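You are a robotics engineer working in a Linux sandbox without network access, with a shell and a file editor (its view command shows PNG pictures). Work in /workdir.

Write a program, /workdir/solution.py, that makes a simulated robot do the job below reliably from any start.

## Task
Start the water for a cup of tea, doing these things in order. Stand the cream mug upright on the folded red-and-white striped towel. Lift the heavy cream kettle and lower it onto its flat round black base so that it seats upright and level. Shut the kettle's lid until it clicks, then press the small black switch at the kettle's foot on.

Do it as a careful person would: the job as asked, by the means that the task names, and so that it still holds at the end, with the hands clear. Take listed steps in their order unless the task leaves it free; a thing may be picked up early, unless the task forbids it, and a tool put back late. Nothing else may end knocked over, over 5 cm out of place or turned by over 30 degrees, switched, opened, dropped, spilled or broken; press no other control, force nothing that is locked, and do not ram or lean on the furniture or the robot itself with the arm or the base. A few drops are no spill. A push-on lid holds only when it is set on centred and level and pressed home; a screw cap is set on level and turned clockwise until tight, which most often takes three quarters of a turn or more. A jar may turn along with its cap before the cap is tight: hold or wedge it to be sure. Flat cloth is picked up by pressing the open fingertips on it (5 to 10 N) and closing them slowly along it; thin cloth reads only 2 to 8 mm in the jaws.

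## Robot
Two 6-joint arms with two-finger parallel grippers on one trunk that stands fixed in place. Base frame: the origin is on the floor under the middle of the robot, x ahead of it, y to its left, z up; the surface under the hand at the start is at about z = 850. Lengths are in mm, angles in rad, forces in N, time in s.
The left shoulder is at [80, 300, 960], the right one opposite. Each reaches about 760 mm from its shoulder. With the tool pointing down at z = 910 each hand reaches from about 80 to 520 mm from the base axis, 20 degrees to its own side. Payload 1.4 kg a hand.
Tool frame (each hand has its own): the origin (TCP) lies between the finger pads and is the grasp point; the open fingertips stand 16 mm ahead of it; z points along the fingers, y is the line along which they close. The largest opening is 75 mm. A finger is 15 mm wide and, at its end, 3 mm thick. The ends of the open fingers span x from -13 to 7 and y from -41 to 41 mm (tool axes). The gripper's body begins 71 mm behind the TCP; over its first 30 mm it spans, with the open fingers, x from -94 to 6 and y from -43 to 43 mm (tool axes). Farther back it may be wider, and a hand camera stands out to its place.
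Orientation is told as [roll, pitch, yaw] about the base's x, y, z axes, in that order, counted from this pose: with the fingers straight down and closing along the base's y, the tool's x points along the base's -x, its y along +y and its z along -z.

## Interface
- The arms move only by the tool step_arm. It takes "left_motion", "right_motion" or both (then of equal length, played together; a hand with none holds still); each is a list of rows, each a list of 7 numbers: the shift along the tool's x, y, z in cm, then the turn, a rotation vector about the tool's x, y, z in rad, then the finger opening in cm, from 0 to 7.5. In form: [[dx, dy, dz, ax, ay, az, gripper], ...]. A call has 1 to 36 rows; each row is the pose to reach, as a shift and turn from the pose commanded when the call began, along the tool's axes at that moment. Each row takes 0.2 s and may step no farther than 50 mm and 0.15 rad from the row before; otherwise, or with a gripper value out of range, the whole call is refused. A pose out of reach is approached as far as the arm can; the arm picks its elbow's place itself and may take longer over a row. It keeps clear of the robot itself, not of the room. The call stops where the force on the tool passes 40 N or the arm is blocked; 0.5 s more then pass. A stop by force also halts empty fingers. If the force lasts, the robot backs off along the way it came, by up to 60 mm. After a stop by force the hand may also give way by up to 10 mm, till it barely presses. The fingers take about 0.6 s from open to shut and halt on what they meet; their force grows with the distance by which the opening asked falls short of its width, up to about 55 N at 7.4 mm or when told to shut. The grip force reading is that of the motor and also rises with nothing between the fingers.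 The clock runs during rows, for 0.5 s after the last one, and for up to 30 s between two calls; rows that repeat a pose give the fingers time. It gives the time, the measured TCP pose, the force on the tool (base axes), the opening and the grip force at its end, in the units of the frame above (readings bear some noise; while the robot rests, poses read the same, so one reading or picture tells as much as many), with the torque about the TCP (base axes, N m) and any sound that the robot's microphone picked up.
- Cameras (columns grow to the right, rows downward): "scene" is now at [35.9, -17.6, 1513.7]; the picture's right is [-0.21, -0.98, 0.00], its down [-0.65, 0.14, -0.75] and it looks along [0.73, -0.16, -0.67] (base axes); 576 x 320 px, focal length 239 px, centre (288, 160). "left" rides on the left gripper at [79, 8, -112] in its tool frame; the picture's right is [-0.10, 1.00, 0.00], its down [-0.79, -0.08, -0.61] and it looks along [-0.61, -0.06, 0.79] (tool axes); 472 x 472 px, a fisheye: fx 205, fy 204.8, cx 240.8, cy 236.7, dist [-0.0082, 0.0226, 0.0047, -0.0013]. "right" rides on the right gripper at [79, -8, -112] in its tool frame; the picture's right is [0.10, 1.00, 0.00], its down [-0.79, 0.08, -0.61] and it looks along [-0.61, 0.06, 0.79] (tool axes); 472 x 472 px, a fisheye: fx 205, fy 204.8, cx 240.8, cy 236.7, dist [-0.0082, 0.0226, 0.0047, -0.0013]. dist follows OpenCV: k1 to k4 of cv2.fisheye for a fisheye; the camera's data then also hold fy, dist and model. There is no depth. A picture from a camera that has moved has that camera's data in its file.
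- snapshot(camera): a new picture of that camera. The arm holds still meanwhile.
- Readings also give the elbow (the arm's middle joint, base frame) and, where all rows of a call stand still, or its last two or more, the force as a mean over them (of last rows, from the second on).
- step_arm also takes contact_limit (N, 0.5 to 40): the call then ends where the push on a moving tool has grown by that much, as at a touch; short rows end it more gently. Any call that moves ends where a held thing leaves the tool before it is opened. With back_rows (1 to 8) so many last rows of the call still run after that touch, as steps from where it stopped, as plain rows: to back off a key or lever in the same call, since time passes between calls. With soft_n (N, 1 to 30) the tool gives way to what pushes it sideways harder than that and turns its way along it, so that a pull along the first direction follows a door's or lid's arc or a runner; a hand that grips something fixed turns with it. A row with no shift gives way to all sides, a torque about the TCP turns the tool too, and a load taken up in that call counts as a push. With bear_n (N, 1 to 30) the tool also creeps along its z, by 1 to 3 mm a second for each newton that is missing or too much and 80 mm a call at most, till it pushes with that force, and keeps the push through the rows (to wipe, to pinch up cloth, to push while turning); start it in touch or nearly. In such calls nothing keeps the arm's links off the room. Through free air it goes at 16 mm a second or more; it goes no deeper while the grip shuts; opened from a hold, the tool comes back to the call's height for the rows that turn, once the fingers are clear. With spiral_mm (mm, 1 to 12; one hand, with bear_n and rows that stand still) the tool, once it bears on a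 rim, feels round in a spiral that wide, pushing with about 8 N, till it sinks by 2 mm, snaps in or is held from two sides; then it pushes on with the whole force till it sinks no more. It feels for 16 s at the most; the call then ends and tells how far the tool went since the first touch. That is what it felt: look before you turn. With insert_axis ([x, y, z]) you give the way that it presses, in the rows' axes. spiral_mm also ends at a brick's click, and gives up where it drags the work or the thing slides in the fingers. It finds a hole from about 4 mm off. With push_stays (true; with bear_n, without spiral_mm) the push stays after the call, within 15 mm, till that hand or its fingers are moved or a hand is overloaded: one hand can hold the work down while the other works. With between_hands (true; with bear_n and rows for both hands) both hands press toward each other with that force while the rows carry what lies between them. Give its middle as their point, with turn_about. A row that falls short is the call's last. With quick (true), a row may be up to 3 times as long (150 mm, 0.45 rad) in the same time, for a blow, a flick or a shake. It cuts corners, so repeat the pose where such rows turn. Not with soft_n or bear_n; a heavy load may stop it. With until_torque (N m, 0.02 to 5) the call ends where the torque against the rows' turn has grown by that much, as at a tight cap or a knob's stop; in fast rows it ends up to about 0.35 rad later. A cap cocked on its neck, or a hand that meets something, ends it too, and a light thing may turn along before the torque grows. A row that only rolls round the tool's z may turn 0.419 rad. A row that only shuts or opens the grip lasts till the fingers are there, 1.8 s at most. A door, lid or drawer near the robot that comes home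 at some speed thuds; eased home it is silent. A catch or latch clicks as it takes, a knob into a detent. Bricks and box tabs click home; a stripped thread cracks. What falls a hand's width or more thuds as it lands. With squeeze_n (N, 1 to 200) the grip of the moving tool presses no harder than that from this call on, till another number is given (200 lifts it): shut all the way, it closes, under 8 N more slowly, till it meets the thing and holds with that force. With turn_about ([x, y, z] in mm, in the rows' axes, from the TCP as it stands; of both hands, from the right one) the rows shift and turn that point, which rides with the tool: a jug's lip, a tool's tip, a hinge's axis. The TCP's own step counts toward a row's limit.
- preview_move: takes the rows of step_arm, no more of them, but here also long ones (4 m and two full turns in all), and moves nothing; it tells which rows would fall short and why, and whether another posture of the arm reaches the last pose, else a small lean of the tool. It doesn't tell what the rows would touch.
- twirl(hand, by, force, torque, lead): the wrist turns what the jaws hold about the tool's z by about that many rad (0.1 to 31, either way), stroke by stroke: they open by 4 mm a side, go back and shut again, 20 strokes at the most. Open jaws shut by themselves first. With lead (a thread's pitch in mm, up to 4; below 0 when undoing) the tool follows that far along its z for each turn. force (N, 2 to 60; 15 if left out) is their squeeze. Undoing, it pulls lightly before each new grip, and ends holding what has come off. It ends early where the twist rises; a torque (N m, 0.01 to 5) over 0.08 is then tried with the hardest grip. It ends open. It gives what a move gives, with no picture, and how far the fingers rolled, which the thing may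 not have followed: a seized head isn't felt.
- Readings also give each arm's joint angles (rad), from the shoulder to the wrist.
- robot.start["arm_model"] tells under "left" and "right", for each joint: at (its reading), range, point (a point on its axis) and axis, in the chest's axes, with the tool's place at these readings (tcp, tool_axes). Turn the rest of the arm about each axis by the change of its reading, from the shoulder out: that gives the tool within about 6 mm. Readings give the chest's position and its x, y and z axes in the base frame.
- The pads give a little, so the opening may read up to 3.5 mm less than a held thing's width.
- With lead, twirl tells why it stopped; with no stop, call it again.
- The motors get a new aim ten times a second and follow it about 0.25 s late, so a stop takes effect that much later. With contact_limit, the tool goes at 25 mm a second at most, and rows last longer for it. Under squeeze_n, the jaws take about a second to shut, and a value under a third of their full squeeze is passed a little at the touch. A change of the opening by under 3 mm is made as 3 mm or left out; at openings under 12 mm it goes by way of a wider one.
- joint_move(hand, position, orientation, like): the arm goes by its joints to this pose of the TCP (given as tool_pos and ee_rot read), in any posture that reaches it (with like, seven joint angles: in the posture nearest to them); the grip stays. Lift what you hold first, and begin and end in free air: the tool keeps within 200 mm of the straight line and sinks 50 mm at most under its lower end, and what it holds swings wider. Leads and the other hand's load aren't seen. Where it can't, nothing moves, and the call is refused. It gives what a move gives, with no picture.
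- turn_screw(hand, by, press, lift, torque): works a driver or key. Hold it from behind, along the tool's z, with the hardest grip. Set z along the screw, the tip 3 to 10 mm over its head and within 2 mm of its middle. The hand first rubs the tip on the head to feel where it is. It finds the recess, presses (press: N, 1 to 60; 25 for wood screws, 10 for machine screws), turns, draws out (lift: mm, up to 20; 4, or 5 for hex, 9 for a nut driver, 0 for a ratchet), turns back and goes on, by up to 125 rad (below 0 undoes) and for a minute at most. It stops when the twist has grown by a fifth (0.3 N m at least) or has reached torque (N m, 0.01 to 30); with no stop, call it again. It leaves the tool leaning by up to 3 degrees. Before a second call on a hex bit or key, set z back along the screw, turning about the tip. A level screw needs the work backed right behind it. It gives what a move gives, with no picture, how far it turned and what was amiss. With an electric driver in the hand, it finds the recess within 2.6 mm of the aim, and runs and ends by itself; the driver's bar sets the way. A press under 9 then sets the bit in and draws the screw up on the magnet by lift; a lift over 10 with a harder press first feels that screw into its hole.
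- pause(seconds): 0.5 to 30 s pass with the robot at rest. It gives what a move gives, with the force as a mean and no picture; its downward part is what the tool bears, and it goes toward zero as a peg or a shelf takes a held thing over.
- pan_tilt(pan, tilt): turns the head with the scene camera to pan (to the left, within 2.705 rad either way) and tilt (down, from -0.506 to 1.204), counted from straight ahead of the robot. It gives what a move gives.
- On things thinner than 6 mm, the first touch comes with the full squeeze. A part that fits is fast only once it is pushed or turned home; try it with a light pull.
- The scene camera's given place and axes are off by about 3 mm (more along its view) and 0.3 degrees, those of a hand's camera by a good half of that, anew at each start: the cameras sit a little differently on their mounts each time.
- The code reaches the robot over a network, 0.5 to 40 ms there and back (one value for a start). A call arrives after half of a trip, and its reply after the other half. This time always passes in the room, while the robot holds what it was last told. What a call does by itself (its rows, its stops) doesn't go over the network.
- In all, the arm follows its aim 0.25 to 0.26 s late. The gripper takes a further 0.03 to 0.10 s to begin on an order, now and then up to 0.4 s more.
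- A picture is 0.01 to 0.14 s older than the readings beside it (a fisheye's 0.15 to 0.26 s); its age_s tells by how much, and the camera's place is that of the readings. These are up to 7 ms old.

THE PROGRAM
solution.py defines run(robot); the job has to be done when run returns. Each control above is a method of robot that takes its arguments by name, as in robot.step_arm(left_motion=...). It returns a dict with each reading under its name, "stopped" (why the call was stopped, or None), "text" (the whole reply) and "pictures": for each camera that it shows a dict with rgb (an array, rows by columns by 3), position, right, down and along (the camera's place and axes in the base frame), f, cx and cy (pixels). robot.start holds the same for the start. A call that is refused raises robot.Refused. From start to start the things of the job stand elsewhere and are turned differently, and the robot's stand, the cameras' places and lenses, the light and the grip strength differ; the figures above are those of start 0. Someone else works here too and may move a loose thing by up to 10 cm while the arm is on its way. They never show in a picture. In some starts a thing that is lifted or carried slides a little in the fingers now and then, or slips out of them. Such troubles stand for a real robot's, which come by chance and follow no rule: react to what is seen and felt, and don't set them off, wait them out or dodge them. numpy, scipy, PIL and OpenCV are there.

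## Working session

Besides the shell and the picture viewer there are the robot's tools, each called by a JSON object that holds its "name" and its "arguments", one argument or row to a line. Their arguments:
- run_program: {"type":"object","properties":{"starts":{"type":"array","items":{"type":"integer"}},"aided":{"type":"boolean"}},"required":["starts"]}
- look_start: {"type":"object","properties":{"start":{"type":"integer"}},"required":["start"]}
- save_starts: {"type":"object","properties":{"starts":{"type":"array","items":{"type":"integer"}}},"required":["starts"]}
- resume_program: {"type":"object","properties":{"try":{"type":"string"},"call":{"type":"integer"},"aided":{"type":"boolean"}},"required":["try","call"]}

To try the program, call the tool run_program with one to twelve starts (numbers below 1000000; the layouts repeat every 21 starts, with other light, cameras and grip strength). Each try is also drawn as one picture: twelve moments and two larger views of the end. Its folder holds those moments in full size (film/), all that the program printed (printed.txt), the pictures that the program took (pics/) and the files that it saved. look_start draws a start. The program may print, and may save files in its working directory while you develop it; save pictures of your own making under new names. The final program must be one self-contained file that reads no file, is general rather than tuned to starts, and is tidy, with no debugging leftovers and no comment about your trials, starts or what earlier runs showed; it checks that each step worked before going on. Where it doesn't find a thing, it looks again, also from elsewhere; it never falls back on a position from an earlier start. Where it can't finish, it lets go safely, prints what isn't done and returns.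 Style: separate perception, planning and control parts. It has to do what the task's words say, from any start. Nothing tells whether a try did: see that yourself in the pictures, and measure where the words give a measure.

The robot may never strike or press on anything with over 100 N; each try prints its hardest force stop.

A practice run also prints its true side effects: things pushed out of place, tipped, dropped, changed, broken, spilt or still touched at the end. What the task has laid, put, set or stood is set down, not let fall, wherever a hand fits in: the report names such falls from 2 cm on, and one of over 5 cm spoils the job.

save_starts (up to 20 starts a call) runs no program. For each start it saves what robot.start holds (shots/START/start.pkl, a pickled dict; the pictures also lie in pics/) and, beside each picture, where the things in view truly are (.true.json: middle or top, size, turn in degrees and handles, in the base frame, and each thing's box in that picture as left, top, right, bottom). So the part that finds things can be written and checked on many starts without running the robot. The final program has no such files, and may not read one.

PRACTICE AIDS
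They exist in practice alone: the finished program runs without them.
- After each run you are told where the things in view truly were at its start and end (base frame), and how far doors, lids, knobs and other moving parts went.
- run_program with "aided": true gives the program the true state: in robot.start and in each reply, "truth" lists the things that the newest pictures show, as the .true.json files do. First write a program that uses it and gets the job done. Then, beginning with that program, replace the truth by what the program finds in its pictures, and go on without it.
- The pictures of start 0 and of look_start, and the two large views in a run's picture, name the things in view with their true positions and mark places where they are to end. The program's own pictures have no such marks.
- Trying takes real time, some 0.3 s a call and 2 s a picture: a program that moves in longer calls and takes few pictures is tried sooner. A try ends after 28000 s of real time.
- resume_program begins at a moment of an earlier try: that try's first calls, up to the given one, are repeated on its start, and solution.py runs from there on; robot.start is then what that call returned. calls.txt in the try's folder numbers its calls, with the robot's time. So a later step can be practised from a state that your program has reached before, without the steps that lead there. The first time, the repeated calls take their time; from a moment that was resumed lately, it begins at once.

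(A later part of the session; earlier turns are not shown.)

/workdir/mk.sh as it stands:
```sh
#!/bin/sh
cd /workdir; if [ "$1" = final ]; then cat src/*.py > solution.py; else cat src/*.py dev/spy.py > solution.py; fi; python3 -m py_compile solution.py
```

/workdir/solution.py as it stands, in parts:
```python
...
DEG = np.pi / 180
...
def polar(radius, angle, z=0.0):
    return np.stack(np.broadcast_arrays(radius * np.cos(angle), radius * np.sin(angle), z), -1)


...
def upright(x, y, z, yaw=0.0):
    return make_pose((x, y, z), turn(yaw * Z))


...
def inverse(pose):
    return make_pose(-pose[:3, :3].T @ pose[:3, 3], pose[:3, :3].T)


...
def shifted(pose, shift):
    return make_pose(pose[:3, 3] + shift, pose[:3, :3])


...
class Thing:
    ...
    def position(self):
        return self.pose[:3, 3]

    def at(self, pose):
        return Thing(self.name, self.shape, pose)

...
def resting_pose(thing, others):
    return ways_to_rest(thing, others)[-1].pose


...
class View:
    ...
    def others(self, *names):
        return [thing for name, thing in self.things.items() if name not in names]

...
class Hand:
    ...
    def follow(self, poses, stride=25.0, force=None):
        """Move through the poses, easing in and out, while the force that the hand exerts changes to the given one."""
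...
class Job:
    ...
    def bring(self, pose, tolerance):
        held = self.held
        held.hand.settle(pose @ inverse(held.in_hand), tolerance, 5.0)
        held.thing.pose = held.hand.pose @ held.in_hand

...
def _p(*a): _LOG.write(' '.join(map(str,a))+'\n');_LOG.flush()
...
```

{"name": "run_program", "arguments": {
  "starts": [2,7,9,17],
  "aided": true
}}

```text
start 2: the program ran to its end; ended at 292 s after 159 calls; force stops 0; side effects: none; picture: runs/044_start2/film.png
truly, at the start (base frame, mm): mug middle [470.0, -107.0, 897.0], turned 81.0 degrees; folded tea towel middle [527.0, 173.0, 858.0], turned -34.0 degrees; kettle middle [723.0, -54.0, 948.0], turned -94.0 degrees; kettle base top [625.0, -341.0, 867.0], turned -7.0 degrees; kettle lid middle [722.0, -76.0, 1106.0], turned to 81.9 degrees (shut 0.0, open 82.0); kettle switch middle [625.0, -71.0, 872.0], turned to -0.0 degrees (shut 0.0, open 14.0); tasting bowl middle [475.0, 480.0, 878.0], turned -3.0 degrees; kettle base middle [625.0, -341.0, 861.0], turned -97.0 degrees; wooden spoon middle [477.0, -541.0, 858.0], turned -93.0 degrees; tasting counter fifth bay top drawer middle [581.0, 184.0, 706.0], slid to -0.0 (shut 0.0, open 336.0); tasting bowl middle [482.0, 620.0, 878.0], turned -3.0 degrees; rice cooker heat dial middle [801.0, 263.0, 902.0], turned to 210.0 degrees (shut 210.0, open 0.0); tasting counter sixth door middle [415.0, -402.0, 461.0], turned to 0.0 degrees (shut 0.0, open 92.0); tasting counter fifth bay middle drawer middle [573.0, 184.0, 501.0], slid to 0.0 (shut 0.0, open 336.0); saucepan middle [830.0, -419.0, 899.0], turned -93.0 degrees; saucepan lid middle [834.0, -336.0, 965.0], turned -93.0 degrees
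truly, at the end (base frame, mm): mug middle [518.0, 182.0, 914.0], turned 109.0 degrees; folded tea towel middle [527.0, 173.0, 858.0], turned -34.0 degrees; kettle middle [616.0, -372.0, 964.0], turned -105.0 degrees; kettle lid middle [624.0, -345.0, 1065.0], turned to -0.0 degrees (shut 0.0, open 82.0); kettle switch middle [518.0, -370.0, 879.0], turned to 14.0 degrees (shut 0.0, open 14.0); tasting bowl middle [475.0, 480.0, 878.0], turned -3.0 degrees; wooden spoon middle [477.0, -541.0, 858.0], turned -93.0 degrees; tasting bowl middle [482.0, 620.0, 878.0], turned -3.0 degrees; tasting bowl middle [489.0, 760.0, 878.0], turned -3.0 degrees
truly, parts that move: kettle lid turns from 0 (shut) to 82 (open) degrees: 81.9 at the start, -0 to 81.9 on the way, -0 at the end; kettle switch turns from 0 (shut) to 14 (open) degrees: -0 at the start, -0 to 14 on the way, 14 at the end; tasting counter fifth bay top drawer slides from 0 (shut) to 336 (open) mm: -0 at the start, -0 to -0 on the way, -0 at the end; rice cooker heat dial turns from 210 (shut) to 0 (open) degrees: 210 at the start, 210 to 210 on the way, 210 at the end; tasting counter sixth door turns from 0 (shut) to 92 (open) degrees: 0 at the start, 0 to 0 on the way, 0 at the end; tasting counter fifth bay middle drawer slides from 0 (shut) to 336 (open) mm: 0 at the start, 0 to 0 on the way, 0 at the end; blender speed dial turns from 0 (shut) to 120 (open) degrees: 0 at the start, 0 to 0 on the way, 0 at the end
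Trouble before the mug stands on the towel: the left hand's camera doesn't show the mug where it was.
Done: the mug stands on the towel; the kettle sits on its base; the lid is shut; the switch is on.
cpu 32s

start 7: the program ran to its end; ended at 308 s after 186 calls; force stops 0; side effects: none; picture: runs/044_start7/film.png
truly, at the start (base frame, mm): mug middle [425.0, -243.0, 897.0], turned 144.0 degrees; folded tea towel middle [594.0, 156.0, 858.0], turned 155.0 degrees; kettle middle [707.0, -105.0, 948.0], turned -101.0 degrees; kettle base top [654.0, -416.0, 867.0], turned -2.0 degrees; kettle lid middle [703.0, -127.0, 1106.0], turned to 81.9 degrees (shut 0.0, open 82.0); kettle switch middle [607.0, -110.0, 872.0], turned to -0.0 degrees (shut 0.0, open 14.0); tasting bowl middle [503.0, 355.0, 878.0], turned -3.0 degrees; kettle base middle [654.0, -416.0, 861.0], turned -92.0 degrees; tasting bowl middle [510.0, 495.0, 878.0], turned -3.0 degrees; tasting counter fifth bay top drawer middle [559.0, 152.0, 706.0], slid to -0.0 (shut 0.0, open 336.0); wooden spoon middle [455.0, -573.0, 858.0], turned -93.0 degrees; tasting bowl middle [517.0, 634.0, 878.0], turned -3.0 degrees; blender speed dial middle [879.0, -265.0, 935.0], turned to 0.0 degrees (shut 0.0, open 120.0); rice cooker heat dial middle [780.0, 231.0, 902.0], turned to 210.0 degrees (shut 210.0, open 0.0); saucepan lid middle [861.0, -461.0, 965.0], turned -93.0 degrees; saucepan middle [857.0, -544.0, 899.0], turned -93.0 degrees
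truly, at the end (base frame, mm): mug middle [560.0, 159.0, 914.0], turned 179.0 degrees; folded tea towel middle [594.0, 156.0, 858.0], turned 155.0 degrees; kettle middle [647.0, -445.0, 964.0], turned -104.0 degrees; kettle lid middle [654.0, -418.0, 1065.0], turned to -0.0 degrees (shut 0.0, open 82.0); kettle switch middle [548.0, -445.0, 879.0], turned to 14.0 degrees (shut 0.0, open 14.0); wooden spoon middle [455.0, -573.0, 858.0], turned -93.0 degrees; tasting bowl middle [510.0, 495.0, 878.0], turned -3.0 degrees; tasting bowl middle [503.0, 355.0, 878.0], turned -3.0 degrees; tasting bowl middle [517.0, 634.0, 878.0], turned -3.0 degrees; tasting bowl middle [525.0, 774.0, 878.0], turned -3.0 degrees; kettle base middle [654.0, -416.0, 861.0], turned -92.0 degrees
truly, parts that move: kettle lid turns from 0 (shut) to 82 (open) degrees: 81.9 at the start, -0 to 81.9 on the way, -0 at the end; kettle switch turns from 0 (shut) to 14 (open) degrees: -0 at the start, -0 to 14 on the way, 14 at the end; tasting counter fifth bay top drawer slides from 0 (shut) to 336 (open) mm: -0 at the start, -0 to -0 on the way, -0 at the end; blender speed dial turns from 0 (shut) to 120 (open) degrees: 0 at the start, 0 to 0 on the way, 0 at the end; rice cooker heat dial turns from 210 (shut) to 0 (open) degrees: 210 at the start, 210 to 210 on the way, 210 at the end; tasting counter fifth bay middle drawer slides from 0 (shut) to 336 (open) mm: 0 at the start, 0 to 0 on the way, 0 at the end
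Done: the mug stands on the towel; the kettle sits on its base; the lid is shut; the switch is on.
cpu 32s

start 9: the program ran to its end; ended at 402 s after 225 calls; force stops 0; side effects: none; picture: runs/044_start9/film.png
truly, at the start (base frame, mm): mug middle [492.0, -174.0, 897.0], turned 164.0 degrees; folded tea towel middle [512.0, 369.0, 858.0], turned 133.0 degrees; kettle middle [649.0, 88.0, 948.0], turned -94.0 degrees; kettle base top [674.0, -132.0, 867.0], turned 0.0 degrees; kettle lid middle [648.0, 66.0, 1106.0], turned to 81.9 degrees (shut 0.0, open 82.0); kettle switch middle [551.0, 71.0, 872.0], turned to -0.0 degrees (shut 0.0, open 14.0); tasting counter fifth bay top drawer middle [540.0, 181.0, 706.0], slid to -0.0 (shut 0.0, open 336.0); wooden spoon middle [474.0, -548.0, 858.0], turned -90.0 degrees; tasting bowl middle [474.0, 598.0, 878.0], turned 0.0 degrees; kettle base middle [674.0, -132.0, 861.0], turned -90.0 degrees; rice cooker heat dial middle [757.0, 272.0, 902.0], turned to 210.0 degrees (shut 210.0, open 0.0); tasting counter fifth bay middle drawer middle [533.0, 181.0, 501.0], slid to 0.0 (shut 0.0, open 336.0); tasting counter sixth door middle [405.0, -412.0, 461.0], turned to 0.0 degrees (shut 0.0, open 92.0); tasting bowl middle [474.0, 738.0, 878.0], turned 0.0 degrees
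truly, at the end (base frame, mm): mug middle [491.0, 352.0, 914.0], turned -145.0 degrees; folded tea towel middle [512.0, 369.0, 858.0], turned 133.0 degrees; kettle middle [676.0, -165.0, 964.0], turned -90.0 degrees; kettle lid middle [676.0, -137.0, 1065.0], turned to -0.0 degrees (shut 0.0, open 82.0); kettle switch middle [581.0, -189.0, 879.0], turned to 14.0 degrees (shut 0.0, open 14.0); tasting bowl middle [474.0, 598.0, 878.0], turned 0.0 degrees; wooden spoon middle [474.0, -548.0, 858.0], turned -90.0 degrees; tasting bowl middle [474.0, 738.0, 878.0], turned 0.0 degrees
truly, parts that move: kettle lid turns from 0 (shut) to 82 (open) degrees: 81.9 at the start, -0 to 82 on the way, -0 at the end; kettle switch turns from 0 (shut) to 14 (open) degrees: -0 at the start, -0 to 14 on the way, 14 at the end; tasting counter fifth bay top drawer slides from 0 (shut) to 336 (open) mm: -0 at the start, -0 to -0 on the way, -0 at the end; rice cooker heat dial turns from 210 (shut) to 0 (open) degrees: 210 at the start, 210 to 210 on the way, 210 at the end; tasting counter fifth bay middle drawer slides from 0 (shut) to 336 (open) mm: 0 at the start, 0 to 0 on the way, 0 at the end; tasting counter sixth door turns from 0 (shut) to 92 (open) degrees: 0 at the start, 0 to 0 on the way, 0 at the end; blender speed dial turns from 0 (shut) to 120 (open) degrees: 0 at the start, 0 to 0 on the way, 0 at the end; food steamer heat dial turns from 210 (shut) to 0 (open) degrees: 210 at the start, 210 to 210 on the way, 210 at the end
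Trouble before the mug stands on the towel: the left hand's camera doesn't show the mug where it was.
Trouble before the mug stands on the towel: the mug is not between the fingers.
Done: the mug stands on the towel; the kettle sits on its base; the lid is shut; the switch is on.
cpu 43s

start 17: the program ran to its end; ended at 333 s after 196 calls; force stops 0; side effects: none; picture: runs/044_start17/film.png
truly, at the start (base frame, mm): mug middle [547.0, -180.0, 897.0], turned -3.0 degrees; folded tea towel middle [603.0, 343.0, 858.0], turned -116.0 degrees; kettle middle [660.0, 87.0, 948.0], turned -133.0 degrees; kettle base top [714.0, -196.0, 867.0], turned -1.0 degrees; kettle lid middle [645.0, 71.0, 1106.0], turned to 81.9 degrees (shut 0.0, open 82.0); kettle switch middle [572.0, 135.0, 872.0], turned to -0.0 degrees (shut 0.0, open 14.0); tasting bowl middle [533.0, 539.0, 878.0], turned -1.0 degrees; tasting counter fifth bay top drawer middle [589.0, 156.0, 706.0], slid to -0.0 (shut 0.0, open 336.0); wooden spoon middle [504.0, -572.0, 858.0], turned -91.0 degrees; kettle base middle [714.0, -196.0, 861.0], turned -91.0 degrees; tasting bowl middle [536.0, 679.0, 878.0], turned -1.0 degrees; rice cooker heat dial middle [808.0, 241.0, 902.0], turned to 210.0 degrees (shut 210.0, open 0.0); tasting counter sixth door middle [439.0, -434.0, 461.0], turned to 0.0 degrees (shut 0.0, open 92.0)
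truly, at the end (base frame, mm): mug middle [619.0, 344.0, 914.0], turned 39.0 degrees; folded tea towel middle [603.0, 343.0, 858.0], turned -116.0 degrees; kettle middle [714.0, -226.0, 964.0], turned -89.0 degrees; kettle base top [714.0, -196.0, 867.0], turned -1.0 degrees; kettle lid middle [715.0, -198.0, 1065.0], turned to -0.0 degrees (shut 0.0, open 82.0); kettle switch middle [619.0, -250.0, 879.0], turned to 14.0 degrees (shut 0.0, open 14.0); tasting bowl middle [533.0, 539.0, 878.0], turned -1.0 degrees; wooden spoon middle [504.0, -572.0, 858.0], turned -91.0 degrees; tasting bowl middle [536.0, 679.0, 878.0], turned -1.0 degrees
truly, parts that move: kettle lid turns from 0 (shut) to 82 (open) degrees: 81.9 at the start, -0 to 81.9 on the way, -0 at the end; kettle switch turns from 0 (shut) to 14 (open) degrees: -0 at the start, -0 to 14 on the way, 14 at the end; tasting counter fifth bay top drawer slides from 0 (shut) to 336 (open) mm: -0 at the start, -0 to -0 on the way, -0 at the end; rice cooker heat dial turns from 210 (shut) to 0 (open) degrees: 210 at the start, 210 to 210 on the way, 210 at the end; tasting counter sixth door turns from 0 (shut) to 92 (open) degrees: 0 at the start, 0 to 0 on the way, 0 at the end; blender speed dial turns from 0 (shut) to 120 (open) degrees: 0 at the start, 0 to 0 on the way, 0 at the end; food steamer heat dial turns from 210 (shut) to 0 (open) degrees: 210 at the start, 210 to 210 on the way, 210 at the end
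Done: the mug stands on the towel; the kettle sits on its base; the lid is shut; the switch is on.
cpu 34s
```

```bash
cd /workdir && for s in 2 7 9 17; do echo == $s; grep -E '^  plan kettle' runs/044_start$s/trace.txt; grep -E 'survey' runs/044_start$s/trace.txt | sed -E 's/.*\| //' | awk '{print $4,$5,$6}' | uniq | tr '\n' ';'; echo; grep 'inhand kettle' runs/044_start$s/trace.txt | sed -E 's/.*slid (.*\]) k.*/\1/' | tail -3; done
```

```text
== 2
  plan kettle right slide tilt 68 phi -60 goal [610. -83. 850.] -74 burden [1.01, 0.85]
  plan kettle right lift tilt 62 phi -88 goal [ 630. -338.  867.] -105 burden [0.83, 0.78]
k(725,-23,850 y-94 t0);k(601,-94,850 y-71 t0);k(624,-342,866 y-105 t0);
[ 4.6 -8.7  2. ][-0.6  1.2  0.4]
[ 4.5 -8.8  2.2][-0.6  1.1  0.4]
[ 5.  -8.6  2.3][-0.6  1.2  0.5]
== 7
  plan kettle right slide tilt 68 phi -70 goal [ 652. -137.  850.] -82 burden [0.94, 0.86]
  plan kettle right lift tilt 62 phi -88 goal [ 653. -417.  867.] -105 burden [0.86, 0.86]
k(713,-74,850 y-101 t0);k(645,-151,850 y-79 t0);k(654,-414,866 y-104 t0);k(655,-414,866 y-104 t0);
[ 2.4 -5.4  2.5][-1.4 -0.4  1.1]
[ 2.7 -4.8  2.4][-1.2 -0.2  1.3]
[ 2.3 -4.6  2. ][-1.3 -0.1  1.4]
== 9
  plan kettle left slide tilt 68 phi -100 goal [537.  58. 850.] -73 burden [0.93, 0.88]
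  plan kettle right lift tilt 62 phi -78 goal [ 678. -131.  867.] -90 burden [0.8, 0.91]
k(651,119,850 y-94 t0);k(530,51,850 y-74 t0);k(676,-134,866 y-90 t0);
[  2.5 -13.4  10.6][ 3.9 -1.3 -6.9]
[  2.7 -14.3  11. ][ 3.9 -1.5 -7.3]
[  2.2 -15.3  10.3][ 4.  -1.3 -7.9]
== 17
  plan kettle right slide tilt 68 phi -45 goal [598.  30. 850.] -73 burden [1.0, 0.91]
  plan kettle right lift tilt 62 phi -88 goal [ 718. -199.  867.] -90 burden [0.88, 0.96]
k(681,110,850 y-133 t0);k(583,27,850 y-67 t0);k(713,-195,866 y-89 t0);
[ 4.6 -7.7  1.9][0.  1.8 1.1]
[ 4.9 -4.2  1.6][0.1 2.1 2.6]
[ 4.1 -7.5  1.7][0.  1.8 1. ]
```

```bash
cd /workdir && cat > dev/x_drag.py <<'E'

# experiment: deliberate mis-seating, then a drag before the next lift
_OFF=[30,60,100,130];_sd=Job.set_down
_R=None;_FORCE=[False]
def _set_down(self,goal):
    global _R
    h=self.held
    if _R is None:_R=np.random.default_rng(int(abs(self.view['base'].position[1])*10));_R.shuffle(_OFF);del _OFF[2:]
    if h.thing.name=='kettle' and goal[2,3]>860 and _OFF and h.lifted:
        d=_OFF.pop()
        for _ in range(200):
            a=_R.uniform(0,np.pi)
            if d*np.cos(a)<30 and d*np.cos(a)>-20 and np.linalg.norm(goal[:3,3]+polar(d,a)-self.view['mug'].position)>230:break
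        _p('## offset',d,round(a/DEG))
        goal=shifted(goal,polar(d,a,5))@upright(0,0,0,20*DEG)
        h.hand.follow([shifted(goal,14*Z)@inverse(h.in_hand)],6.0);self.bring(shifted(goal,14*Z),4.0)
        goal=resting_pose(h.thing.at(goal),self.view.others('kettle'));_FORCE[0]=True
    _sd(self,goal)
Job.set_down=_set_down
_pm=plan_move
def plan_move(*a):
    global STOPOVER_COST
    STOPOVER_COST=-30 if _FORCE[0] else 3.;_FORCE[0]=False
    return _pm(*a)
E
./mk.sh && cat dev/x_drag.py >> solution.py
```

```text
(no output)
```

{"name": "run_program", "arguments": {
  "starts": [6,15,16,0],
  "aided": true
}}

```text
start 6: the program ran to its end; ended at 459 s after 266 calls; force stops 0; side effects: kettle base was pushed out of place; picture: runs/045_start6/film.png
truly, at the start (base frame, mm): mug middle [449.0, -142.0, 897.0], turned -80.0 degrees; folded tea towel middle [486.0, 157.0, 858.0], turned -166.0 degrees; kettle middle [631.0, -100.0, 948.0], turned -89.0 degrees; kettle base top [634.0, -412.0, 867.0], turned 174.0 degrees; kettle lid middle [632.0, -121.0, 1106.0], turned to 81.9 degrees (shut 0.0, open 82.0); kettle switch middle [535.0, -125.0, 872.0], turned to -0.0 degrees (shut 0.0, open 14.0); tasting bowl middle [465.0, 430.0, 878.0], turned 1.0 degrees; tasting counter fifth bay top drawer middle [534.0, 201.0, 706.0], slid to -0.0 (shut 0.0, open 336.0); wooden spoon middle [476.0, -529.0, 858.0], turned -89.0 degrees; kettle base middle [634.0, -412.0, 861.0], turned 84.0 degrees; tasting bowl middle [463.0, 570.0, 878.0], turned 1.0 degrees; rice cooker heat dial middle [749.0, 294.0, 902.0], turned to 210.0 degrees (shut 210.0, open 0.0); tasting counter fifth bay middle drawer middle [527.0, 201.0, 501.0],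 slid to 0.0 (shut 0.0, open 336.0); tasting counter sixth door middle [405.0, -394.0, 461.0], turned to 0.0 degrees (shut 0.0, open 92.0)
truly, at the end (base frame, mm): mug middle [488.0, 136.0, 914.0], turned -47.0 degrees; folded tea towel middle [486.0, 157.0, 858.0], turned -166.0 degrees; kettle middle [590.0, -500.0, 964.0], turned -119.0 degrees; kettle lid middle [604.0, -476.0, 1065.0], turned to -0.0 degrees (shut 0.0, open 82.0); kettle switch middle [496.0, -474.0, 879.0], turned to 14.0 degrees (shut 0.0, open 14.0); tasting bowl middle [463.0, 570.0, 878.0], turned 1.0 degrees; tasting bowl middle [465.0, 430.0, 878.0], turned 1.0 degrees; wooden spoon middle [476.0, -529.0, 858.0], turned -89.0 degrees; tasting bowl middle [462.0, 710.0, 878.0], turned 1.0 degrees; kettle base middle [604.0, -472.0, 861.0], turned 87.0 degrees
truly, parts that move: kettle lid turns from 0 (shut) to 82 (open) degrees: 81.9 at the start, -0 to 82 on the way, -0 at the end; kettle switch turns from 0 (shut) to 14 (open) degrees: -0 at the start, -0 to 14 on the way, 14 at the end; tasting counter fifth bay top drawer slides from 0 (shut) to 336 (open) mm: -0 at the start, -0 to -0 on the way, -0 at the end; rice cooker heat dial turns from 210 (shut) to 0 (open) degrees: 210 at the start, 210 to 210 on the way, 210 at the end; tasting counter fifth bay middle drawer slides from 0 (shut) to 336 (open) mm: 0 at the start, 0 to 0 on the way, 0 at the end; tasting counter sixth door turns from 0 (shut) to 92 (open) degrees: 0 at the start, 0 to 0 on the way, 0 at the end; blender speed dial turns from 0 (shut) to 120 (open) degrees: 0 at the start, 0 to 0 on the way, 0 at the end
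Trouble before the kettle sits on its base: the pictures show the kettle on the base's rim.
Trouble before the kettle sits on its base: the base is no longer seen.
Done: the mug stands on the towel; the kettle sits on its base; the lid is shut; the switch is on.
cpu 49s

start 15: the program ran to its end; ended at 449 s after 268 calls; force stops 0; side effects: none; picture: runs/045_start15/film.png
truly, at the start (base frame, mm): mug middle [459.0, -213.0, 897.0], turned -74.0 degrees; folded tea towel middle [513.0, 164.0, 858.0], turned -18.0 degrees; kettle middle [656.0, -176.0, 948.0], turned -93.0 degrees; kettle base top [674.0, -431.0, 867.0], turned 0.0 degrees; kettle lid middle [656.0, -198.0, 1106.0], turned to 81.9 degrees (shut 0.0, open 82.0); kettle switch middle [559.0, -195.0, 872.0], turned to -0.0 degrees (shut 0.0, open 14.0); tasting bowl middle [524.0, 363.0, 878.0], turned -3.0 degrees; tasting bowl middle [531.0, 503.0, 878.0], turned -3.0 degrees; tasting counter fifth bay top drawer middle [581.0, 178.0, 706.0], slid to -0.0 (shut 0.0, open 336.0); wooden spoon middle [477.0, -547.0, 858.0], turned -93.0 degrees; tasting bowl middle [539.0, 642.0, 878.0], turned -3.0 degrees; kettle base middle [674.0, -431.0, 861.0], turned -90.0 degrees; rice cooker heat dial middle [802.0, 257.0, 902.0], turned to 210.0 degrees (shut 210.0, open 0.0); tasting counter fifth bay middle drawer middle [574.0, 178.0, 501.0], slid to 0.0 (shut 0.0, open 336.0)
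truly, at the end (base frame, mm): mug middle [510.0, 141.0, 914.0], turned -54.0 degrees; folded tea towel middle [513.0, 164.0, 858.0], turned -18.0 degrees; kettle middle [667.0, -463.0, 964.0], turned -104.0 degrees; kettle lid middle [675.0, -436.0, 1065.0], turned to -0.0 degrees (shut 0.0, open 82.0); kettle switch middle [569.0, -462.0, 879.0], turned to 14.0 degrees (shut 0.0, open 14.0); wooden spoon middle [477.0, -547.0, 858.0], turned -93.0 degrees; tasting bowl middle [531.0, 503.0, 878.0], turned -3.0 degrees; tasting bowl middle [524.0, 363.0, 878.0], turned -3.0 degrees; tasting bowl middle [539.0, 642.0, 878.0], turned -3.0 degrees; tasting bowl middle [546.0, 782.0, 878.0], turned -3.0 degrees
truly, parts that move: kettle lid turns from 0 (shut) to 82 (open) degrees: 81.9 at the start, -0 to 82 on the way, -0 at the end; kettle switch turns from 0 (shut) to 14 (open) degrees: -0 at the start, -0 to 14 on the way, 14 at the end; tasting counter fifth bay top drawer slides from 0 (shut) to 336 (open) mm: -0 at the start, -0 to -0 on the way, -0 at the end; rice cooker heat dial turns from 210 (shut) to 0 (open) degrees: 210 at the start, 210 to 210 on the way, 210 at the end; tasting counter fifth bay middle drawer slides from 0 (shut) to 336 (open) mm: 0 at the start, 0 to 0 on the way, 0 at the end; blender speed dial turns from 0 (shut) to 120 (open) degrees: 0 at the start, 0 to 0 on the way, 0 at the end
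Trouble before the kettle sits on its base: the pictures show the kettle on the base's rim.
Trouble before the kettle sits on its base: the pictures show the kettle on the base's rim.
Trouble before the kettle sits on its base: there is no clear way for the kettle.
Done: the mug stands on the towel; the kettle sits on its base; the lid is shut; the switch is on.
cpu 48s

start 16: the program ran to its end; ended at 452 s after 263 calls; force stops 0; side effects: none; picture: runs/045_start16/film.png
truly, at the start (base frame, mm): mug middle [458.0, -87.0, 897.0], turned 17.0 degrees; folded tea towel middle [548.0, 242.0, 858.0], turned 110.0 degrees; kettle middle [635.0, -38.0, 948.0], turned -93.0 degrees; kettle base top [664.0, -238.0, 867.0], turned -3.0 degrees; kettle lid middle [634.0, -60.0, 1106.0], turned to 81.9 degrees (shut 0.0, open 82.0); kettle switch middle [537.0, -57.0, 872.0], turned to -0.0 degrees (shut 0.0, open 14.0); wooden spoon middle [455.0, -430.0, 858.0], turned -93.0 degrees; tasting bowl middle [502.0, 501.0, 878.0], turned -3.0 degrees; tasting counter fifth bay top drawer middle [558.0, 295.0, 706.0], slid to -0.0 (shut 0.0, open 336.0); kettle base middle [664.0, -238.0, 861.0], turned -93.0 degrees; tasting bowl middle [509.0, 641.0, 878.0], turned -3.0 degrees; rice cooker heat dial middle [778.0, 375.0, 902.0], turned to 210.0 degrees (shut 210.0, open 0.0); tasting counter fifth bay middle drawer middle [551.0, 295.0, 501.0], slid to 0.0 (shut 0.0, open 336.0); tasting counter sixth door middle [392.0, -291.0, 461.0], turned to 0.0 degrees (shut 0.0, open 92.0)
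truly, at the end (base frame, mm): mug middle [562.0, 239.0, 914.0], turned 41.0 degrees; folded tea towel middle [548.0, 242.0, 858.0], turned 110.0 degrees; kettle middle [659.0, -280.0, 964.0], turned -90.0 degrees; kettle base top [657.0, -248.0, 867.0], turned 1.0 degrees; kettle lid middle [660.0, -252.0, 1065.0], turned to -0.0 degrees (shut 0.0, open 82.0); kettle switch middle [564.0, -305.0, 879.0], turned to 14.0 degrees (shut 0.0, open 14.0); tasting bowl middle [502.0, 501.0, 878.0], turned -3.0 degrees; wooden spoon middle [455.0, -430.0, 858.0], turned -93.0 degrees; tasting bowl middle [509.0, 641.0, 878.0], turned -3.0 degrees; tasting bowl middle [516.0, 780.0, 878.0], turned -3.0 degrees
truly, parts that move: kettle lid turns from 0 (shut) to 82 (open) degrees: 81.9 at the start, -0 to 82 on the way, -0 at the end; kettle switch turns from 0 (shut) to 14 (open) degrees: -0 at the start, -0 to 14 on the way, 14 at the end; tasting counter fifth bay top drawer slides from 0 (shut) to 336 (open) mm: -0 at the start, -0 to -0 on the way, -0 at the end; rice cooker heat dial turns from 210 (shut) to 0 (open) degrees: 210 at the start, 210 to 210 on the way, 210 at the end; tasting counter fifth bay middle drawer slides from 0 (shut) to 336 (open) mm: 0 at the start, 0 to 0 on the way, 0 at the end; tasting counter sixth door turns from 0 (shut) to 92 (open) degrees: 0 at the start, 0 to 0 on the way, 0 at the end; blender speed dial turns from 0 (shut) to 120 (open) degrees: 0 at the start, 0 to 0 on the way, 0 at the end
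Trouble before the kettle sits on its base: the pictures show the kettle on the base's rim.
Trouble before the kettle sits on its base: there is no clear way for the kettle.
Trouble before the kettle sits on its base: the pictures show the kettle on the base's rim.
Done: the mug stands on the towel; the kettle sits on its base; the lid is shut; the switch is on.
cpu 47s

start 0: the program ran to its end; ended at 608 s after 359 calls; force stops 0; side effects: none; picture: runs/045_start0/film.png
truly, at the start (base frame, mm): mug middle [463.0, -151.0, 897.0], turned 106.0 degrees; folded tea towel middle [487.0, 132.0, 858.0], turned -137.0 degrees; kettle middle [669.0, -136.0, 948.0], turned -85.0 degrees; kettle base top [712.0, -389.0, 867.0], turned -175.0 degrees; kettle lid middle [672.0, -157.0, 1106.0], turned to 81.9 degrees (shut 0.0, open 82.0); kettle switch middle [575.0, -167.0, 872.0], turned to -0.0 degrees (shut 0.0, open 14.0); tasting bowl middle [467.0, 381.0, 878.0], turned 5.0 degrees; tasting bowl middle [456.0, 521.0, 878.0], turned 5.0 degrees; wooden spoon middle [540.0, -518.0, 858.0], turned -85.0 degrees; tasting counter fifth bay top drawer middle [547.0, 214.0, 706.0], slid to -0.0 (shut 0.0, open 336.0); kettle base middle [712.0, -389.0, 861.0], turned 95.0 degrees; tasting bowl middle [444.0, 660.0, 878.0], turned 5.0 degrees; tasting counter sixth door middle [460.0, -388.0, 461.0], turned to 0.0 degrees (shut 0.0, open 92.0); rice cooker heat dial middle [755.0, 322.0, 902.0], turned to 210.0 degrees (shut 210.0, open 0.0)
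truly, at the end (base frame, mm): mug middle [467.0, 131.0, 914.0], turned 115.0 degrees; folded tea towel middle [487.0, 132.0, 858.0], turned -137.0 degrees; kettle middle [672.0, -425.0, 964.0], turned -105.0 degrees; kettle lid middle [680.0, -398.0, 1065.0], turned to -0.0 degrees (shut 0.0, open 82.0); kettle switch middle [574.0, -423.0, 879.0], turned to 14.0 degrees (shut 0.0, open 14.0); tasting bowl middle [456.0, 521.0, 878.0], turned 5.0 degrees; tasting bowl middle [467.0, 381.0, 878.0], turned 5.0 degrees; tasting bowl middle [444.0, 660.0, 878.0], turned 5.0 degrees; wooden spoon middle [540.0, -518.0, 858.0], turned -85.0 degrees; tasting bowl middle [433.0, 800.0, 878.0], turned 5.0 degrees
truly, parts that move: kettle lid turns from 0 (shut) to 82 (open) degrees: 81.9 at the start, -0 to 82 on the way, -0 at the end; kettle switch turns from 0 (shut) to 14 (open) degrees: -0 at the start, -0 to 14 on the way, 14 at the end; tasting counter fifth bay top drawer slides from 0 (shut) to 336 (open) mm: -0 at the start, -0 to -0 on the way, -0 at the end; tasting counter sixth door turns from 0 (shut) to 92 (open) degrees: 0 at the start, 0 to 0 on the way, 0 at the end; rice cooker heat dial turns from 210 (shut) to 0 (open) degrees: 210 at the start, 210 to 210 on the way, 210 at the end; blender speed dial turns from 0 (shut) to 120 (open) degrees: 0 at the start, 0 to 0 on the way, 0 at the end
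Trouble before the kettle sits on its base: the pictures show the kettle on the base's rim.
Trouble before the kettle sits on its base: there is no clear way for the kettle.
Trouble before the kettle sits on its base: there is no clear way for the kettle.
Trouble before the kettle sits on its base: the pictures show the kettle on the base's rim.
Trouble before the kettle sits on its base: the base is no longer seen.
Done: the mug stands on the towel; the kettle sits on its base; the lid is shut; the switch is on.
cpu 67s
```

```bash
cd /workdir && for s in 6 15 16 0; do echo == $s; grep -E '^  plan kettle|survey|^##' runs/045_start$s/trace.txt | sed -E 's/^([0-9]+) .*survey.*\| m\([^)]*\) (k\([^)]*\) b\([^)]*\)).*/\1 \2/; s/Trouble before the kettle sits on its base//' | tail -n +2 | cut -c1-110; done
```

```text
== 6
47 k(630,-69,850 y-89 t0) b(634,-412)
  plan kettle right lift tilt 70 phi -78 goal [ 635. -415.  867.] -120 burden [0.84, 0.79]
## offset 30 1
## : the pictures show the kettle on the base's rim.
101 k(657,-411,864 y-100 t4) b(634,-412)
  plan kettle right slide tilt 76 phi -88 goal [ 600. -495.  871.] -120 burden [0.86, 0.77]
128 k(602,-476,866 y-116 t0) b(604,-472)
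  plan kettle right lift tilt 70 phi -88 goal [ 635. -416.  867.] -105 burden [0.78, 0.82]
## : the base is no longer seen.
## offset 130 92
157 k(591,-318,846 y-90 t11) b(604,-472)
  plan kettle right slide tilt 76 phi -100 goal [ 607. -291.  865.] -90 burden [0.69, 0.72]
185 k(602,-290,850 y-96 t0) b(604,-472)
  plan kettle right lift tilt 70 phi -88 goal [ 605. -475.  867.] -120 burden [0.73, 0.77]
231 k(605,-472,866 y-119 t0) b(604,-472)
245 k(605,-472,866 y-119 t0) b(604,-472)
266 k(605,-472,866 y-119 t0) b(604,-472)
## Done: the mug stands on the towel; the kettle sits on its base; the lid is shut; the switch is on.
== 15
47 k(658,-145,850 y-93 t0) b(674,-431)
  plan kettle right lift tilt 70 phi -78 goal [ 679. -430.  867.] -120 burden [0.86, 0.88]
## offset 100 85
## : the pictures show the kettle on the base's rim.
101 k(686,-303,845 y-100 t16) b(674,-431)
  plan kettle right slide tilt 76 phi -88 goal [ 684. -280.  863.] -102 burden [0.87, 0.85]
127 k(674,-265,847 y-102 t10) b(674,-431)
  plan kettle right lift tilt 76 phi -78 goal [ 678. -431.  867.] -120 burden [0.85, 0.86]
## offset 30 111
## : the pictures show the kettle on the base's rim.
174 k(667,-408,860 y-100 t4) b(674,-431)
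  plan kettle right slide tilt 76 phi -100 goal [ 661. -351.  871.] -101 burden [0.88, 0.83]
## : there is no clear way for the kettle.
190 k(668,-408,860 y-101 t4) b(674,-431)
  plan kettle right lift tilt 76 phi -88 goal [ 679. -431.  867.] -105 burden [0.89, 0.9]
231 k(675,-432,866 y-104 t0) b(674,-431)
243 k(675,-432,866 y-104 t0) b(674,-431)
268 k(675,-432,866 y-104 t0) b(674,-431)
## Done: the mug stands on the towel; the kettle sits on its base; the lid is shut; the switch is on.
== 16
46 k(637,-7,850 y-93 t0) b(664,-238)
  plan kettle right lift tilt 70 phi -78 goal [ 668. -234.  867.] -105 burden [0.89, 0.83]
## offset 100 92
## : the pictures show the kettle on the base's rim.
100 k(672,-97,847 y-84 t13) b(664,-238)
  plan kettle right slide tilt 76 phi -88 goal [650. -69. 861.] -85 burden [0.91, 0.87]
## : there is no clear way for the kettle.
116 k(671,-95,846 y-84 t13) b(664,-238)
  plan kettle right lift tilt 76 phi -88 goal [ 669. -234.  867.] -90 burden [0.91, 0.85]
## offset 60 104
## : the pictures show the kettle on the base's rim.
163 k(652,-189,859 y-71 t6) b(664,-238)
  plan kettle right slide tilt 76 phi -100 goal [ 634. -229.  871.] -91 burden [0.87, 0.79]
189 k(644,-241,865 y-101 t3) b(657,-248)
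  plan kettle right lift tilt 70 phi -88 goal [ 661. -244.  867.] -90 burden [0.8, 0.85]
230 k(659,-248,866 y-90 t0) b(657,-248)
244 k(659,-248,866 y-90 t0) b(657,-248)
263 k(659,-248,866 y-90 t0) b(657,-248)
## Done: the mug stands on the towel; the kettle sits on its base; the lid is shut; the switch is on.
== 0
46 k(666,-105,850 y-85 t0) b(712,-389)
  plan kettle right lift tilt 70 phi -88 goal [ 723. -385.  867.] -105 burden [0.91, 0.96]
## offset 100 78
## : the pictures show the kettle on the base's rim.
98 k(742,-256,845 y-84 t14) b(712,-390)
  plan kettle right slide tilt 76 phi -100 goal [ 726. -224.  862.] -103 burden [1.02, 0.94]
## : there is no clear way for the kettle.
114 k(741,-253,845 y-83 t13) b(712,-390)
  plan kettle right slide tilt 76 phi -100 goal [ 726. -221.  861.] -103 burden [1.02, 0.94]
## : there is no clear way for the kettle.
130 k(747,-252,842 y-83 t13) b(712,-390)
  plan kettle right slide tilt 82 phi -100 goal [ 727. -219.  861.] -103 burden [1.03, 0.93]
158 k(713,-225,850 y-104 t0) b(712,-393)
  plan kettle right lift tilt 76 phi -78 goal [ 723. -388.  867.] -105 burden [0.92, 0.96]
## offset 30 82
## : the pictures show the kettle on the base's rim.
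207 k(714,-371,861 y-85 t4) b(710,-393)
  plan kettle right slide tilt 76 phi -100 goal [ 682. -399.  871.] -104 burden [0.99, 0.89]
233 k(681,-399,866 y-108 t0) b(679,-394)
  plan kettle right lift tilt 76 phi -88 goal [ 721. -388.  867.] -105 burden [0.89, 0.95]
## : the base is no longer seen.
261 k(681,-399,866 y-107 t0) b(679,-394)
  plan kettle right lift tilt 76 phi -88 goal [ 711. -404.  867.] -105 burden [0.89, 0.94]
322 k(680,-395,866 y-105 t0) b(679,-394)
336 k(680,-395,866 y-105 t0) b(679,-394)
359 k(680,-395,866 y-105 t0) b(679,-394)
## Done: the mug stands on the towel; the kettle sits on its base; the lid is shut; the switch is on.
```

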